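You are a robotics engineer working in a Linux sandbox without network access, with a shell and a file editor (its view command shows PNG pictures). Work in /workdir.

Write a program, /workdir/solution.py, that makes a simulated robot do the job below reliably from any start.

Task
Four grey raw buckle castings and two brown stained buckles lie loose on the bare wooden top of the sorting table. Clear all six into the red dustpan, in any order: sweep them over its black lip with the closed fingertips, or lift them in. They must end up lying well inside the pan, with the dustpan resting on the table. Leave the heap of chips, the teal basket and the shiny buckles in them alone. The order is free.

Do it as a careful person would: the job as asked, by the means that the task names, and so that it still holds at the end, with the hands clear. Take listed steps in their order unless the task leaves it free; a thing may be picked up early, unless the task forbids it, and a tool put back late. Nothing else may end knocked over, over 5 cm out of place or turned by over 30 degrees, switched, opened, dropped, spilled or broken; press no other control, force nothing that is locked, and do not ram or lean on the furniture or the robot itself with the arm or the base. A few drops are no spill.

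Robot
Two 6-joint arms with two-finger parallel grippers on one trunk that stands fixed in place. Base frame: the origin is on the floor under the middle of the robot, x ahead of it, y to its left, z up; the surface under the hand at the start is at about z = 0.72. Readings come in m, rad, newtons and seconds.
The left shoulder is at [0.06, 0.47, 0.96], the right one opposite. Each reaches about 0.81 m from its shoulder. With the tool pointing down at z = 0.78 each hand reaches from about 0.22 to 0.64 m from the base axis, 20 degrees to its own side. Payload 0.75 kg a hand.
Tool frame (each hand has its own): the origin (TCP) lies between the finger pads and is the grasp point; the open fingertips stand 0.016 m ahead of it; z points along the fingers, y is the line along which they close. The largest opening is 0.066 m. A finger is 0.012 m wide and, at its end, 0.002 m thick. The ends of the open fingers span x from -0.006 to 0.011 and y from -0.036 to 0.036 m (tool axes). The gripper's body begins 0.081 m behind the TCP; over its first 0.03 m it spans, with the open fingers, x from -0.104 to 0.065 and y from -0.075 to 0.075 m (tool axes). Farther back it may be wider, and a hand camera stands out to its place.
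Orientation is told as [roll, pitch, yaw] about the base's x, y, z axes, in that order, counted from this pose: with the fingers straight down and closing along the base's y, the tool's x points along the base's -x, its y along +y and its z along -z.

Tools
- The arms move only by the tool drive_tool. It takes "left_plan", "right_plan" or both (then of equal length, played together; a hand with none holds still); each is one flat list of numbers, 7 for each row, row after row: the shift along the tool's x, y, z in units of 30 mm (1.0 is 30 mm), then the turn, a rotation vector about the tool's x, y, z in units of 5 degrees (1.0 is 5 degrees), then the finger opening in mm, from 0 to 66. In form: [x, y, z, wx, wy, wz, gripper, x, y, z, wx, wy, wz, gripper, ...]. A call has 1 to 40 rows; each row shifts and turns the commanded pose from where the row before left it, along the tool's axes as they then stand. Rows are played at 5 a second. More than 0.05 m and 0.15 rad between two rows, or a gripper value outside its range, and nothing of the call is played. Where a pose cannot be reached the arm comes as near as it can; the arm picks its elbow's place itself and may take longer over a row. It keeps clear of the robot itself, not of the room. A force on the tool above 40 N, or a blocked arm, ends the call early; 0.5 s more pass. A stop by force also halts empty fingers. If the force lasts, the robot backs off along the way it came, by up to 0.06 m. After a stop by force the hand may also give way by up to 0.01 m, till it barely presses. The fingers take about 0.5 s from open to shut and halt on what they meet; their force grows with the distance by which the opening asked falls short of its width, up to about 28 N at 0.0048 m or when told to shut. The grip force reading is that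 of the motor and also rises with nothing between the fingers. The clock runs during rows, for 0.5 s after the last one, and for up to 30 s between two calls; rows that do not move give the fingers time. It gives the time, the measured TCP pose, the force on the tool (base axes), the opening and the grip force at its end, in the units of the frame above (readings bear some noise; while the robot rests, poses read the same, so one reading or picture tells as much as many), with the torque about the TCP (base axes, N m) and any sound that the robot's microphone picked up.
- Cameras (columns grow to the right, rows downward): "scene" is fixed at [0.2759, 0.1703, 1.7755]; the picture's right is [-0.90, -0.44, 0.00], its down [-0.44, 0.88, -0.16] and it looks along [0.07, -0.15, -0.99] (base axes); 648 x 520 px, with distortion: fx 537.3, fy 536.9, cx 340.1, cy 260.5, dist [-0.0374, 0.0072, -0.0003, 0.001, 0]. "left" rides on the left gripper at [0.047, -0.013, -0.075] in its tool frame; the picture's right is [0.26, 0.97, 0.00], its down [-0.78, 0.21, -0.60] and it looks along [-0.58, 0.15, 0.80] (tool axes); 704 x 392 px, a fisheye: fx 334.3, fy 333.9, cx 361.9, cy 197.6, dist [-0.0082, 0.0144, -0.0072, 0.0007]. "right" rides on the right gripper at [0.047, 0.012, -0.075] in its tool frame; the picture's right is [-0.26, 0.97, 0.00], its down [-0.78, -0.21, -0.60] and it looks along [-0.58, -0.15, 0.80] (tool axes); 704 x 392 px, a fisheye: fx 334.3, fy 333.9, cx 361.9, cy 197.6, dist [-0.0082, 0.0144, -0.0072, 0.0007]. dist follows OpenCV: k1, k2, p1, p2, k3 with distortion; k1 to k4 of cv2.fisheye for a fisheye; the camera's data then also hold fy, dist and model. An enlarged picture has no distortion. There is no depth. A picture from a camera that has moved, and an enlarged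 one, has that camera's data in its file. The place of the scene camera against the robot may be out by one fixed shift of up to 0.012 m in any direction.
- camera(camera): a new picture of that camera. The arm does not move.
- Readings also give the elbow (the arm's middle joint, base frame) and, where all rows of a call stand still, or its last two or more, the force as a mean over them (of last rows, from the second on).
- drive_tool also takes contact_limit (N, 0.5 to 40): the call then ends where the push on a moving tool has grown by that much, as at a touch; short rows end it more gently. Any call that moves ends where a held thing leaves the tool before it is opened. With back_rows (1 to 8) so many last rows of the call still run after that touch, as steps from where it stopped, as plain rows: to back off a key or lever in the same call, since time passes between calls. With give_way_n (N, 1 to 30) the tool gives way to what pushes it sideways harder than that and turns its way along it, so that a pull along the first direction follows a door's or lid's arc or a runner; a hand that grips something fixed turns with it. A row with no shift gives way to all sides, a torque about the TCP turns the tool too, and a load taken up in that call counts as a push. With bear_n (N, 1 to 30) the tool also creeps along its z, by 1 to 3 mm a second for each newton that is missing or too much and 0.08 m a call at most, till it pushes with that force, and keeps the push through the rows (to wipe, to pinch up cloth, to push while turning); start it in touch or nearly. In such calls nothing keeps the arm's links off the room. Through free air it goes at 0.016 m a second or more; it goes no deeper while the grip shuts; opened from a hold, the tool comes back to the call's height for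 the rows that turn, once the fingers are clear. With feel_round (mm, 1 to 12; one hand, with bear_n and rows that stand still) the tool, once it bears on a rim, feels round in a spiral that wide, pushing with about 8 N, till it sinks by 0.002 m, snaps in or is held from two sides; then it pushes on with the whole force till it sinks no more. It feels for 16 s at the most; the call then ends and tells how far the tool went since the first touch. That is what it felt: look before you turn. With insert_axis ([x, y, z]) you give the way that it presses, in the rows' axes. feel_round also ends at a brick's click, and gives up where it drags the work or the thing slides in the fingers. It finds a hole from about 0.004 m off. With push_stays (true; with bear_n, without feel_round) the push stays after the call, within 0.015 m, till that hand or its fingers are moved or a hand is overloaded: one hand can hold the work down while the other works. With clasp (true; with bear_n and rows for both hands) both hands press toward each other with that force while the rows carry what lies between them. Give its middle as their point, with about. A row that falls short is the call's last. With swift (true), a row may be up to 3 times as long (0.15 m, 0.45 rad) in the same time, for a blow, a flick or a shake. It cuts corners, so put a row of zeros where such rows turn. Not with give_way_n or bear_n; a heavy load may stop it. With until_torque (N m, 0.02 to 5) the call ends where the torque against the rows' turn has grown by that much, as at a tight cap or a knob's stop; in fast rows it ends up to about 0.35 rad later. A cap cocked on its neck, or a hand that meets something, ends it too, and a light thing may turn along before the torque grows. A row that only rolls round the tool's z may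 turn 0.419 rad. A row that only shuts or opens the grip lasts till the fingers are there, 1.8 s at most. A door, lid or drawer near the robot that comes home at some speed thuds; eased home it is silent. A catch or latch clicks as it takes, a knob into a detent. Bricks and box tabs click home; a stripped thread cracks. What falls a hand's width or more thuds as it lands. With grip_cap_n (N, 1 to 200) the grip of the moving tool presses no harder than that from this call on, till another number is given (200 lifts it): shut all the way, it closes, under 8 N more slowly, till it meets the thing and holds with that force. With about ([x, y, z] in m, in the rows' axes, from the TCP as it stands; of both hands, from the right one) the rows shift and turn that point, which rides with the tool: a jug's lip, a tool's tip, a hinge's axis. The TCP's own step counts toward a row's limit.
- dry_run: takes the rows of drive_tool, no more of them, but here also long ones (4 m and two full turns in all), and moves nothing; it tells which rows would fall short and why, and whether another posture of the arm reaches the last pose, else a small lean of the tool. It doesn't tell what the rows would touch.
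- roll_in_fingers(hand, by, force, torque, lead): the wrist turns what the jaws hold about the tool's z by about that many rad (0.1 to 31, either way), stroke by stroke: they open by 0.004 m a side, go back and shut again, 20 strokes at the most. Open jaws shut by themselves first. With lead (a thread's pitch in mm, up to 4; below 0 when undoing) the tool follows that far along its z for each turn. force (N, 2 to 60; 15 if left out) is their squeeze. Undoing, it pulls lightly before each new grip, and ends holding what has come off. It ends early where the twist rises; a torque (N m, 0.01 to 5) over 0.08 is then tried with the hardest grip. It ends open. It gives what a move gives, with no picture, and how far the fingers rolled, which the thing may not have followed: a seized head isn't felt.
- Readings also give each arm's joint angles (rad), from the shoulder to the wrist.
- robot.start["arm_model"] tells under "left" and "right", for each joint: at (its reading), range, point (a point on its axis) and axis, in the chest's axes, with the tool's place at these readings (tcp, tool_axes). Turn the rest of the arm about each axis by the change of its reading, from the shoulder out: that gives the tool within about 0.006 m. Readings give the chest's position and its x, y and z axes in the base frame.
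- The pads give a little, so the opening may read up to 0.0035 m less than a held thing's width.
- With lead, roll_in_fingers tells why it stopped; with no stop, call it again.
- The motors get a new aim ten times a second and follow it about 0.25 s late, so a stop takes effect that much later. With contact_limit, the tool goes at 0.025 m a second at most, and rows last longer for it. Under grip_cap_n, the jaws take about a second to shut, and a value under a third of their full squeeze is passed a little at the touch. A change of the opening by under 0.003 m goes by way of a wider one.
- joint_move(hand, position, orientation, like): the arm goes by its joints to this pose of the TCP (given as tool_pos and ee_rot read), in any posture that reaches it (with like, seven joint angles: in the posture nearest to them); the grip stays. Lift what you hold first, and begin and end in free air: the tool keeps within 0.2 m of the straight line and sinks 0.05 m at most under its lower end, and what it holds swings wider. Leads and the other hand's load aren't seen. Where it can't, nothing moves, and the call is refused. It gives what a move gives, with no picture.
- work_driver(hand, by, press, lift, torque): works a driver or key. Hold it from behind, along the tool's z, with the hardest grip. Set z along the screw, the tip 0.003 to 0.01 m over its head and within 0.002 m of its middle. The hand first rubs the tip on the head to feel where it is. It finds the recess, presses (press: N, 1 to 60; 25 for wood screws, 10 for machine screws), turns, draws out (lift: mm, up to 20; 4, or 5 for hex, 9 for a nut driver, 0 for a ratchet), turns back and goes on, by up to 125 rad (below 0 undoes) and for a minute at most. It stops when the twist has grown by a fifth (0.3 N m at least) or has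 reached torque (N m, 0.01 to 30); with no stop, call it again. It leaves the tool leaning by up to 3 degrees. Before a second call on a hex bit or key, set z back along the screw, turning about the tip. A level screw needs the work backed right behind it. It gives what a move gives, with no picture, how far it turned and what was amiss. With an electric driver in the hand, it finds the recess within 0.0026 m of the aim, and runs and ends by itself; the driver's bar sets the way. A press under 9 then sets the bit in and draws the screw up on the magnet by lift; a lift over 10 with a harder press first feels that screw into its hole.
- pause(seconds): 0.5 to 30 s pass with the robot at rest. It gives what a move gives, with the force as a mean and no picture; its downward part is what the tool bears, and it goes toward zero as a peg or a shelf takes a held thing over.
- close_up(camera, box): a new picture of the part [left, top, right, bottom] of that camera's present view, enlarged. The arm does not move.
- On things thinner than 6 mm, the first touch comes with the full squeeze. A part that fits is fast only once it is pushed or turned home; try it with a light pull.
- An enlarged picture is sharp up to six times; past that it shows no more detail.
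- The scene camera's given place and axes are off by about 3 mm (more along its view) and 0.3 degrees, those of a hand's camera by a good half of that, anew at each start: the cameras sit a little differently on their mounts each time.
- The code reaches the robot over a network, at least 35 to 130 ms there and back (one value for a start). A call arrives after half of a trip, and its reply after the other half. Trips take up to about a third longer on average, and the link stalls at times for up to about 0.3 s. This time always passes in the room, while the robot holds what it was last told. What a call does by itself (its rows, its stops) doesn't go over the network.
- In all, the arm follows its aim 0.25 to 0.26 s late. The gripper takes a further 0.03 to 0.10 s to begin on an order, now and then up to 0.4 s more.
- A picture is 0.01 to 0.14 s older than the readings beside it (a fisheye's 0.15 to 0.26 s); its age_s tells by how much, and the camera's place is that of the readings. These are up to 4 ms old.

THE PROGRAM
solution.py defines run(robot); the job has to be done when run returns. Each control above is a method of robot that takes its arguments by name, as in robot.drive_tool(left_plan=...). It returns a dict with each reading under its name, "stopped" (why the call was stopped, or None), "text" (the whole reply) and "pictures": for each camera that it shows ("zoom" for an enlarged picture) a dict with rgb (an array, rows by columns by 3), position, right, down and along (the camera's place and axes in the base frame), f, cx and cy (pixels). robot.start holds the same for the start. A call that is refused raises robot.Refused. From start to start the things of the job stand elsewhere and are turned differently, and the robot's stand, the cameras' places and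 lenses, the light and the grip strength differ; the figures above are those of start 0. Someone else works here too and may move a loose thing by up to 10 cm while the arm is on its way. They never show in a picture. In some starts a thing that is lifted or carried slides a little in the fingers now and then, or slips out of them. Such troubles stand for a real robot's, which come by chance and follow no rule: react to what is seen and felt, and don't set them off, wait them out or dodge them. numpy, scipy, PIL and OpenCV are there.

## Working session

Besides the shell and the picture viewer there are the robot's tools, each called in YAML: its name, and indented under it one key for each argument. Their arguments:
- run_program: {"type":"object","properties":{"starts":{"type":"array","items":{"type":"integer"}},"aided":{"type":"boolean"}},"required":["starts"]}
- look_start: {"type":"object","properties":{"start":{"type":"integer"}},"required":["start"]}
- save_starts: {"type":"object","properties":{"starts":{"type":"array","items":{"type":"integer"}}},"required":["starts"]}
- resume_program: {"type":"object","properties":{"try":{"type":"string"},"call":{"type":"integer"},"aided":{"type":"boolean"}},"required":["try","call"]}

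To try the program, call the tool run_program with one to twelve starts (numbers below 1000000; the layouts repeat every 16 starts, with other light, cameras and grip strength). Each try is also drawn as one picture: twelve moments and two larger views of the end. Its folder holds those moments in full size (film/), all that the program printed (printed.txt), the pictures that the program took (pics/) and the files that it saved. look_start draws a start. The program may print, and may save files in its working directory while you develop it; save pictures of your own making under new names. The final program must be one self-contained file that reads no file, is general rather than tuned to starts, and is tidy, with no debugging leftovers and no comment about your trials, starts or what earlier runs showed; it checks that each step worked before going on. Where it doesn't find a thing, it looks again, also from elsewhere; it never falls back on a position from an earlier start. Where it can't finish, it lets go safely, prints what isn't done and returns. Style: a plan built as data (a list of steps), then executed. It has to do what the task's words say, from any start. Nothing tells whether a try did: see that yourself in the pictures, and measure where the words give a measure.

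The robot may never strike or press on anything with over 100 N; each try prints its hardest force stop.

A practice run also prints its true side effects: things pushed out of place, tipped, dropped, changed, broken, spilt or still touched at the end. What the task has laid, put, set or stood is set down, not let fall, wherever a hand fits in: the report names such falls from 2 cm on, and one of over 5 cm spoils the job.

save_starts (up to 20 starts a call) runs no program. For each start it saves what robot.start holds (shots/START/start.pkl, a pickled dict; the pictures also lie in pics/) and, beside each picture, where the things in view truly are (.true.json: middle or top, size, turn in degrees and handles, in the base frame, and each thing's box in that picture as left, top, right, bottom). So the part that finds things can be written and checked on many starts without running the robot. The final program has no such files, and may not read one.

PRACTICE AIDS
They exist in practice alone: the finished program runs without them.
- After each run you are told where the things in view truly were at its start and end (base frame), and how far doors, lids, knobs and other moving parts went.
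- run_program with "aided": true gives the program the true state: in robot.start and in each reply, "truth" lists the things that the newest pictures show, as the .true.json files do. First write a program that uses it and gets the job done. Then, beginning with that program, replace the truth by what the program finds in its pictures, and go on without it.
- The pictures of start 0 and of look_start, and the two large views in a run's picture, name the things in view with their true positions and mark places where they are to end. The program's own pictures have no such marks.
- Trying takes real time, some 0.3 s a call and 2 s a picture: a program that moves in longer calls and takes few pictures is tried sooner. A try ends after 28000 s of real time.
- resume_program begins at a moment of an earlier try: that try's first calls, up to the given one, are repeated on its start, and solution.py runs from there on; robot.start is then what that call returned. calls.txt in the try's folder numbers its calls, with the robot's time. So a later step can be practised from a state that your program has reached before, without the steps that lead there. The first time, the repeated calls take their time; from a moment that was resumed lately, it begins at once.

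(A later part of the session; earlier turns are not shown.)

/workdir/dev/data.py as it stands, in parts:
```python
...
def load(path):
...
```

View /workdir/view/fail1.png

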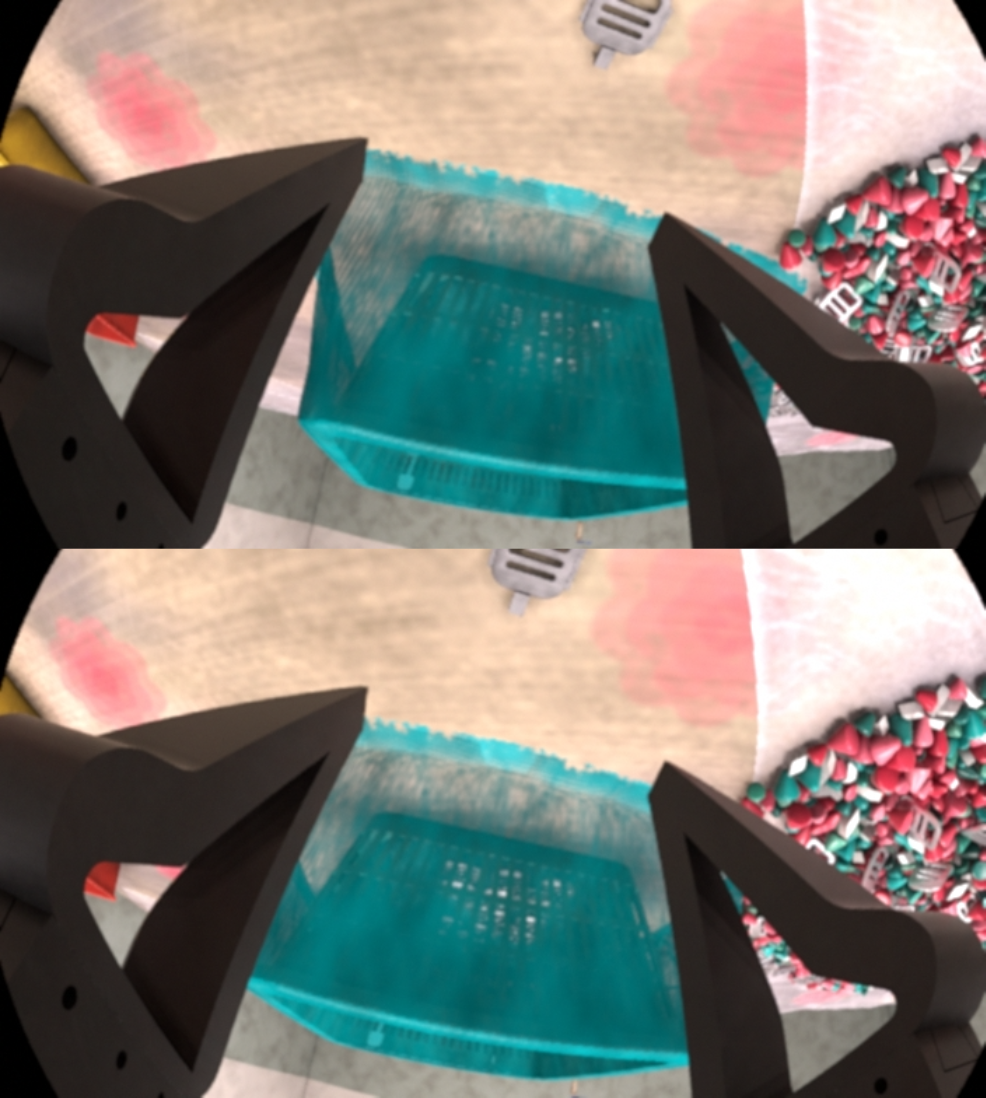

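View /workdir/view/fail0.png

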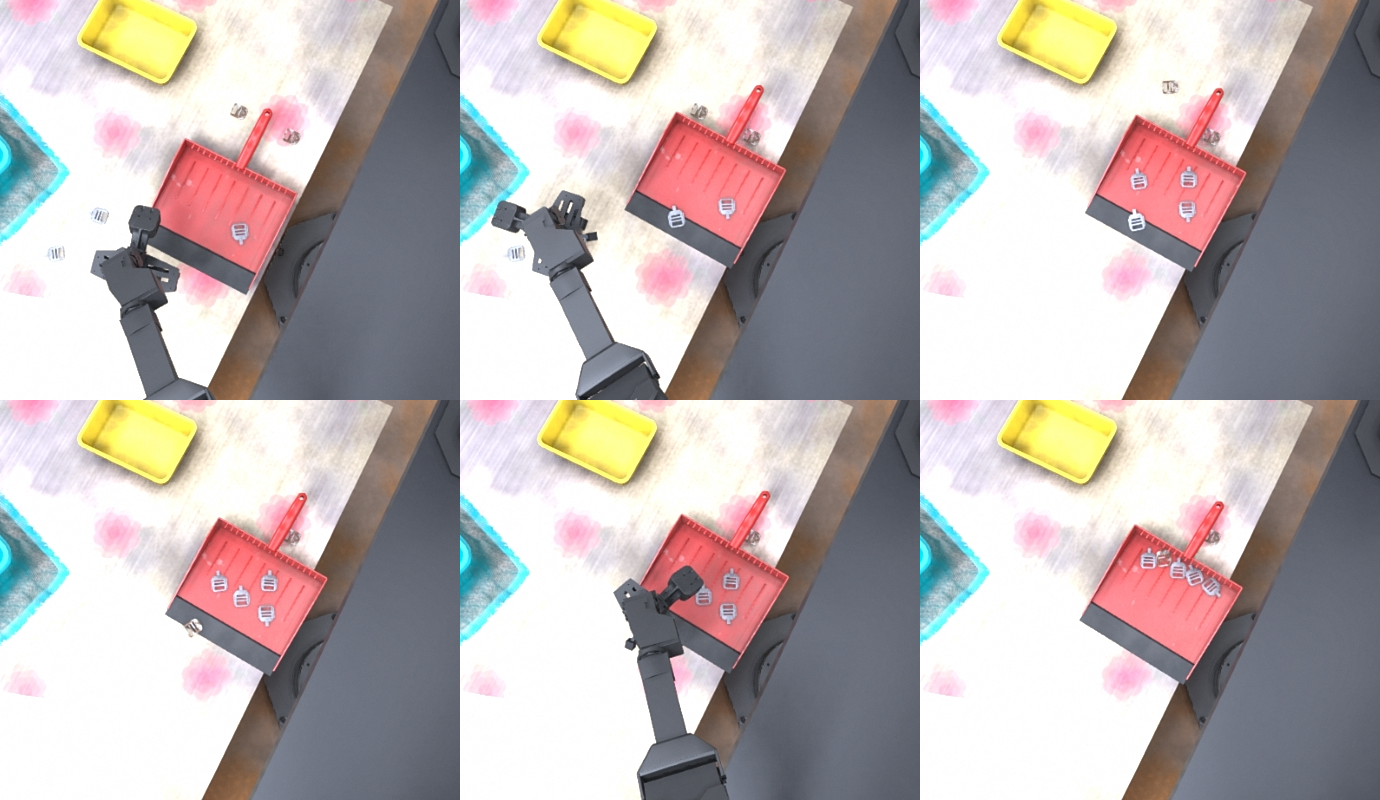

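```bash
cd /workdir; grep -n -B7 -A14 '!! carry' runs/004_start1/trace.txt | cut -c1-175 | head -70; grep -n -B8 -A12 -m1 '!! carry' runs/004_start0/trace.txt | cut -c1-175; grep -A5 -e '-- carry' runs/004_start3/trace.txt | grep tip | cut -c1-130
```

```text
58-   pieces 547.1 210.7 20d s=0.80
59--- pinch [0.5471 0.2107] hd -70 ln 0 op 0.052 cost -0.13
60-  52.8 l tip 545.5 213.7 h 0.7 hd -70 ln -0.4 roll -0.3 lag 2.7 -0.5 6.7 F [-13.0, 7.0, 6.6] op 30.4 
61--- carry
62-  53.8 l tip 540.5 216.3 h 17.2 hd -70 ln -1.5 roll -1.4 lag -1.9 2.0 -16.9 F [18.0, -8.9, -8.1] op 30.5 
63-   pan [ 0.4345 -0.0057] 89.2
64-  55.6 l tip 509.9 180.2 h 17.9 hd -64 ln -2.0 roll -1.4 lag 79.7 118.7 -16.2 F [-14.2, 8.8, 0.1] op 0.1 stopped in row 4 (left hand): the held thing left the tool; the com
65:!! carry: stopped in row 4 (left hand): the held thing left the tool; the commanded pose is now the measured one
66--- put_back
67--- release
68-  56.6 l tip 510.4 179.9 h 18.6 hd -64 ln -1.9 roll -1.4 lag 0.5 -0.3 0.7 F [-14.5, 9.7, -0.2] op 10.0 
69-  58.3 l tip 507.2 182.8 h 110.2 hd -64 ln -3.4 roll -2.2 lag -2.3 2.3 -17.9 F [-2.5, 0.6, -8.0] op 10.0 
70--- park
71-  61.5 l tip 252.6 637.8 h 271.8 hd -0 ln 0.6 roll -1.5 lag 2.4 -1.8 -8.2 F [-2.8, -2.2, -8.2] op 65.9 
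72--- park
73-   pan [ 0.4342 -0.0058] 89.2
74-   pieces 377.6 63.5 39d s=0.81; 413.3 384.0 -50d s=0.77; 681.0 281.9 -111d s=0.73; 530.4 183.8 -10d s=0.73; 375.8 -157.5 92d s=0.69; 496.7 -157.4 91d s=0.62
75--- approach [0.4133 0.384 ] hd 40 ln 0 op 0.052 cost -0.11
76-  69.2 l tip 390.3 411.1 h 123.6 hd 40 ln -0.1 roll -0.8 lag -0.6 0.5 3.6 F [-11.7, 2.0, 1.6] op 65.9 
77-  70.4 l tip 397.2 409.6 h 92.5 hd 40 ln 0.6 roll -1.2 lag 6.1 -1.1 7.5 F [2.2, 1.9, 5.9] op 65.9 
78-  71.8 l tip 416.3 383.8 h 83.3 hd 40 ln 0.4 roll -1.0 lag 2.8 -0.1 5.3 F [-13.2, 3.1, 1.7] op 65.9 
79-   skew [ 0.9  -0.05  1.69]
--
93-   pieces 406.0 380.2 -50d s=0.83
94--- pinch [0.406  0.3802] hd 40 ln 0 op 0.052 cost -0.11
95-  83.5 l tip 404.0 380.1 h -0.1 hd 41 ln 0.0 roll 0.4 lag 6.0 -3.0 8.9 F [-7.4, 1.5, 15.8] op 30.5 
96--- carry
97-  84.7 l tip 400.5 380.7 h 29.3 hd 41 ln -0.7 roll 1.1 lag 2.8 -2.4 -4.7 F [10.5, -3.2, -8.4] op 30.5 
98-   pan [ 0.4301 -0.0083] 89.6
99-  87.9 l tip 421.0 168.4 h 29.3 hd -19 ln -0.5 roll 1.1 lag -8.9 110.7 -4.7 F [14.8, -11.6, -7.3] op 0.1 stopped in row 12 (left hand): the held thing left the tool; the co
100:!! carry: stopped in row 12 (left hand): the held thing left the tool; the commanded pose is now the measured one
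101--- put_back
102--- release
103-  89.2 l tip 420.4 170.5 h 29.8 hd -18 ln -0.4 roll 1.0 lag -0.6 2.2 0.5 F [6.5, -7.3, -7.8] op 10.2 
104-  90.8 l tip 417.9 172.9 h 125.2 hd -18 ln -0.5 roll 1.1 lag -3.1 4.6 -2.8 F [-1.8, 0.6, -8.8] op 10.2 
105--- park
106-  93.8 l tip 240.9 638.5 h 274.3 hd 1 ln 1.9 roll -2.3 lag -9.6 -0.8 -5.7 F [-6.2, -6.9, -7.2] op 65.9 
107--- park
108-   pan [ 0.43   -0.0083] 89.6
109-   pieces 373.0 61.1 39d s=0.80; 395.1 196.2 -112d s=0.78; 525.8 181.4 -9d s=0.74; 676.4 279.5 -111d s=0.73; 371.2 -159.8 91d s=0.67; 491.9 -159.8 91d s=0.63
110--- approach [0.3951 0.1962] hd -22 ln 0 op 0.052 cost -0.17
111- 101.8 l tip 407.8 232.3 h 133.7 hd -21 ln 1.9 roll -1.0 lag -0.9 4.2 13.8 F [-11.0, 8.7, -1.1] op 65.9 
112- 103.0 l tip 412.5 228.5 h 102.9 hd -21 ln 2.4 roll -0.9 lag 3.6 0.4 18.0 F [3.8, -0.6, 5.7] op 65.9 
113- 104.5 l tip 395.7 199.1 h 91.7 hd -21 ln 1.7 roll -0.8 lag 0.2 3.3 13.8 F [-10.7, 9.9, 3.3] op 65.9 
114-   skew [ 0.93 -0.07  1.46]
233-   pieces 439.8 -160.6 90d s=0.69
234--- pinch [ 0.4398 -0.1606] hd 90 ln 4 op 0.061 cost 0.65
235- 206.4 r tip 443.7 -160.7 h 2.3 hd 90 ln 4.0 roll -0.2 lag 1.2 1.6 5.3 F [-11.1, -9.4, 5.5] op 31.7 
236--- carry
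237- 207.4 r tip 440.0 -163.5 h 21.5 hd 90 ln 3.3 roll 0.9 lag -2.2 -1.0 -12.5 F [11.9, 8.7, -8.1] op 31.7 
238-   pan [ 0.3563 -0.0836] 87.6
239- 209.2 r tip 437.7 -165.3 h 66.4 hd 90 ln 2.8 roll 1.5 lag -4.4 -2.7 -15.6 F [-1.4, -0.7, -8.7] op 31.7 
240- 210.6 r tip 430.4 -108.7 h 76.6 hd 81 ln 8.5 roll 0.4 lag 49.4 -221.5 -4.4 F [10.6, 9.0, -3.9] op 0.1 stopped in row 5 (right hand): the held thing left the tool; the com
241:!! carry: stopped in row 5 (right hand): the held thing left the tool; the commanded pose is now the measured one
242--- put_back
243--- release
244- 211.7 r tip 429.9 -110.8 h 75.9 hd 82 ln 8.2 roll 0.5 lag -0.5 -2.0 -0.7 F [9.8, 8.8, -4.5] op 9.8 
245- 212.9 r tip 426.7 -113.7 h 120.3 hd 82 ln 7.4 roll 1.3 lag -3.4 -4.7 -7.7 F [-0.9, -0.7, -8.6] op 9.8 
246--- park
247--- park
248- 216.3 r tip 251.5 -638.5 h 280.7 hd 1 ln 1.0 roll 1.5 lag 1.2 1.1 0.7 F [-6.7, 7.2, -5.9] op 65.8 
249-   pan [ 0.3567 -0.0833] 87.7
250-   pieces 381.9 55.7 -142d s=0.84; 327.6 -68.0 -156d s=0.84; 415.0 -19.9 -144d s=0.83; 302.9 -10.7 30d s=0.81; 322.4 -167.4 91d s=0.65; 445.1 -225.4 122d s=0.53
251--- approach [0.3819 0.0557] hd -52 ln 0 op 0.052 cost -0.20
252- 225.5 l tip 411.8 82.2 h 117.9 hd -51 ln -0.2 roll 1.0 lag 2.2 4.6 -2.1 F [-14.0, 15.2, -0.1] op 65.6 
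253- 226.7 l tip 414.4 78.2 h 86.3 hd -52 ln 0.1 roll 0.9 lag 4.7 0.7 1.3 F [1.8, -2.1, 5.2] op 65.6 
  29.5 l tip 490.6 186.8 h 18.3 hd -103 ln -0.6 roll -1.7 lag -3.0 1.5 -15.7 F [15.5, -11.3, -8.5] op 30.1 
  32.8 l tip 321.0 4.7 h 38.4 hd -61 ln 0.2 roll 0.3 lag 2.5 0.8 4.4 F [-10.5, 18.0, 3.9] op 30.1 
  33.9 l tip 320.8 4.4 h 17.2 hd -61 ln 0.1 roll 0.2 lag 2.2 0.4 5.2 F [-5.8, 10.2, 5.1] op 30.1 
  61.5 l tip 401.3 290.7 h 23.5 hd -104 ln -0.4 roll -1.2 lag -2.0 0.5 -10.5 F [10.1, -3.8, -10.4] op 30.4 
  65.2 l tip 374.1 0.6 h 34.6 hd -57 ln 0.3 roll 0.4 lag 2.3 2.3 0.6 F [-12.1, 20.3, 3.8] op 30.4 
  66.3 l tip 373.2 -0.4 h 14.9 hd -57 ln -0.3 roll 0.1 lag 1.4 1.1 2.9 F [-10.5, 13.8, 6.5] op 30.4 
  93.3 l tip 460.6 305.4 h 21.9 hd -109 ln 0.1 roll -1.8 lag -1.9 0.2 -12.1 F [14.1, -5.5, -9.9] op 30.4 
  97.0 l tip 425.7 -3.3 h 34.3 hd -53 ln 6.2 roll 0.2 lag 2.8 0.2 0.3 F [-15.3, 20.9, 3.6] op 30.4 
  98.0 l tip 426.0 -3.6 h 16.2 hd -52 ln 6.2 roll 0.2 lag 3.1 -0.1 4.2 F [-6.9, 9.2, 5.3] op 30.4 
 154.7 l tip 493.7 127.6 h 14.5 hd -106 ln -0.6 roll -1.8 lag -2.3 3.5 -19.5 F [19.2, -15.4, -9.3] op 30.6 
 156.2 l tip 493.4 128.1 h 21.6 hd -106 ln -0.8 roll -2.1 lag -2.5 3.9 -18.8 F [17.2, -13.4, -9.2] op 30.6 
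 158.4 l tip 310.2 134.7 h 29.1 hd -63 ln -1.5 roll -0.2 lag 1.6 4.0 -11.5 F [9.2, -11.8, -7.8] op 30.6 
 160.6 l tip 327.4 -53.1 h 35.3 hd -63 ln 4.0 roll 0.5 lag 4.0 0.9 1.3 F [-11.0, 22.3, 3.4] op 30.6 
 192.8 r tip 435.5 -215.3 h 20.5 hd -0 ln -1.7 roll -1.4 lag -4.9 -2.0 -13.6 F [3.9, 1.9, -10.4] op 27.2 
 194.6 r tip 434.0 -216.4 h 66.2 hd -0 ln -1.7 roll -1.4 lag -6.4 -3.1 -15.8 F [-2.6, -1.8, -9.4] op 27.2 
 198.2 r tip 365.2 131.6 h 84.1 hd 52 ln 27.8 roll -0.2 lag 2.7 -2.8 2.1 F [-12.8, -27.9, 1.5] op 27.1 
 200.6 r tip 374.4 -64.1 h 21.3 hd 52 ln -1.2 roll -0.1 lag -3.0 -3.8 -12.7 F [13.1, 17.3, -9.3] op 27.1 
 228.2 r tip 315.1 -215.7 h 25.5 hd 1 ln -1.2 roll -1.8 lag -5.2 -3.4 -8.6 F [-1.0, -1.4, -9.9] op 27.3 
 230.0 r tip 315.2 -215.7 h 85.7 hd 1 ln -1.3 roll -1.7 lag -5.1 -3.4 -8.3 F [-0.8, -0.5, -10.1] op 27.3 
 232.2 r tip 415.5 -66.5 h 98.6 hd 49 ln 0.0 roll -0.0 lag -0.4 -4.0 4.6 F [-16.2, -17.3, 0.6] op 27.3 
```

```bash
cd /workdir; python3 - <<'E'
import json,glob
f=glob.glob('shots/0/**/*scene*.true.json',recursive=True)[0]
d=json.load(open(f))
for t in (d if isinstance(d,list) else d.get('things',d)): print(t)
E
```

```text
{'name': 'raw buckle casting', 'centre': [0.452, 0.216, 0.722], 'size': [0.032, 0.042, 0.004], 'yaw': -165.0, 'tilt': 0, 'foot_top_z': [0.72, 0.724], 'box': [238, 323, 256, 345]}
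{'name': 'dustpan', 'centre': [0.38, -0.008, 0.752], 'size': [0.343, 0.245, 0.064], 'yaw': 90.0, 'tilt': 0, 'foot_top_z': [0.72, 0.784], 'handles': [[0.38, -0.127, 0.769]], 'box': [239, 177, 398, 354]}
{'name': 'raw buckle casting', 'centre': [0.499, 0.342, 0.722], 'size': [0.032, 0.042, 0.004], 'yaw': 61.0, 'tilt': 0, 'foot_top_z': [0.72, 0.724], 'box': [184, 369, 203, 392]}
{'name': 'raw buckle casting', 'centre': [0.596, 0.158, 0.722], 'size': [0.032, 0.042, 0.004], 'yaw': -80.0, 'tilt': 0, 'foot_top_z': [0.72, 0.724], 'box': [187, 267, 209, 285]}
{'name': 'raw buckle casting', 'centre': [0.636, 0.265, 0.722], 'size': [0.032, 0.042, 0.004], 'yaw': -53.0, 'tilt': 0, 'foot_top_z': [0.72, 0.724], 'box': [143, 305, 165, 322]}
{'name': 'stained buckle', 'centre': [0.44, -0.16, 0.722], 'size': [0.028, 0.033, 0.004], 'yaw': 90.0, 'tilt': 0, 'foot_top_z': [0.72, 0.724], 'box': [330, 163, 343, 179]}
{'name': 'stained buckle', 'centre': [0.32, -0.16, 0.722], 'size': [0.028, 0.033, 0.004], 'yaw': 90.0, 'tilt': 0, 'foot_top_z': [0.72, 0.724], 'box': [383, 188, 399, 205]}
{'name': 'buckle', 'centre': [0.694, 0.551, 0.744], 'size': [0.028, 0.033, 0.004], 'yaw': -135.0, 'tilt': 67, 'foot_top_z': [0.727, 0.761]}
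```

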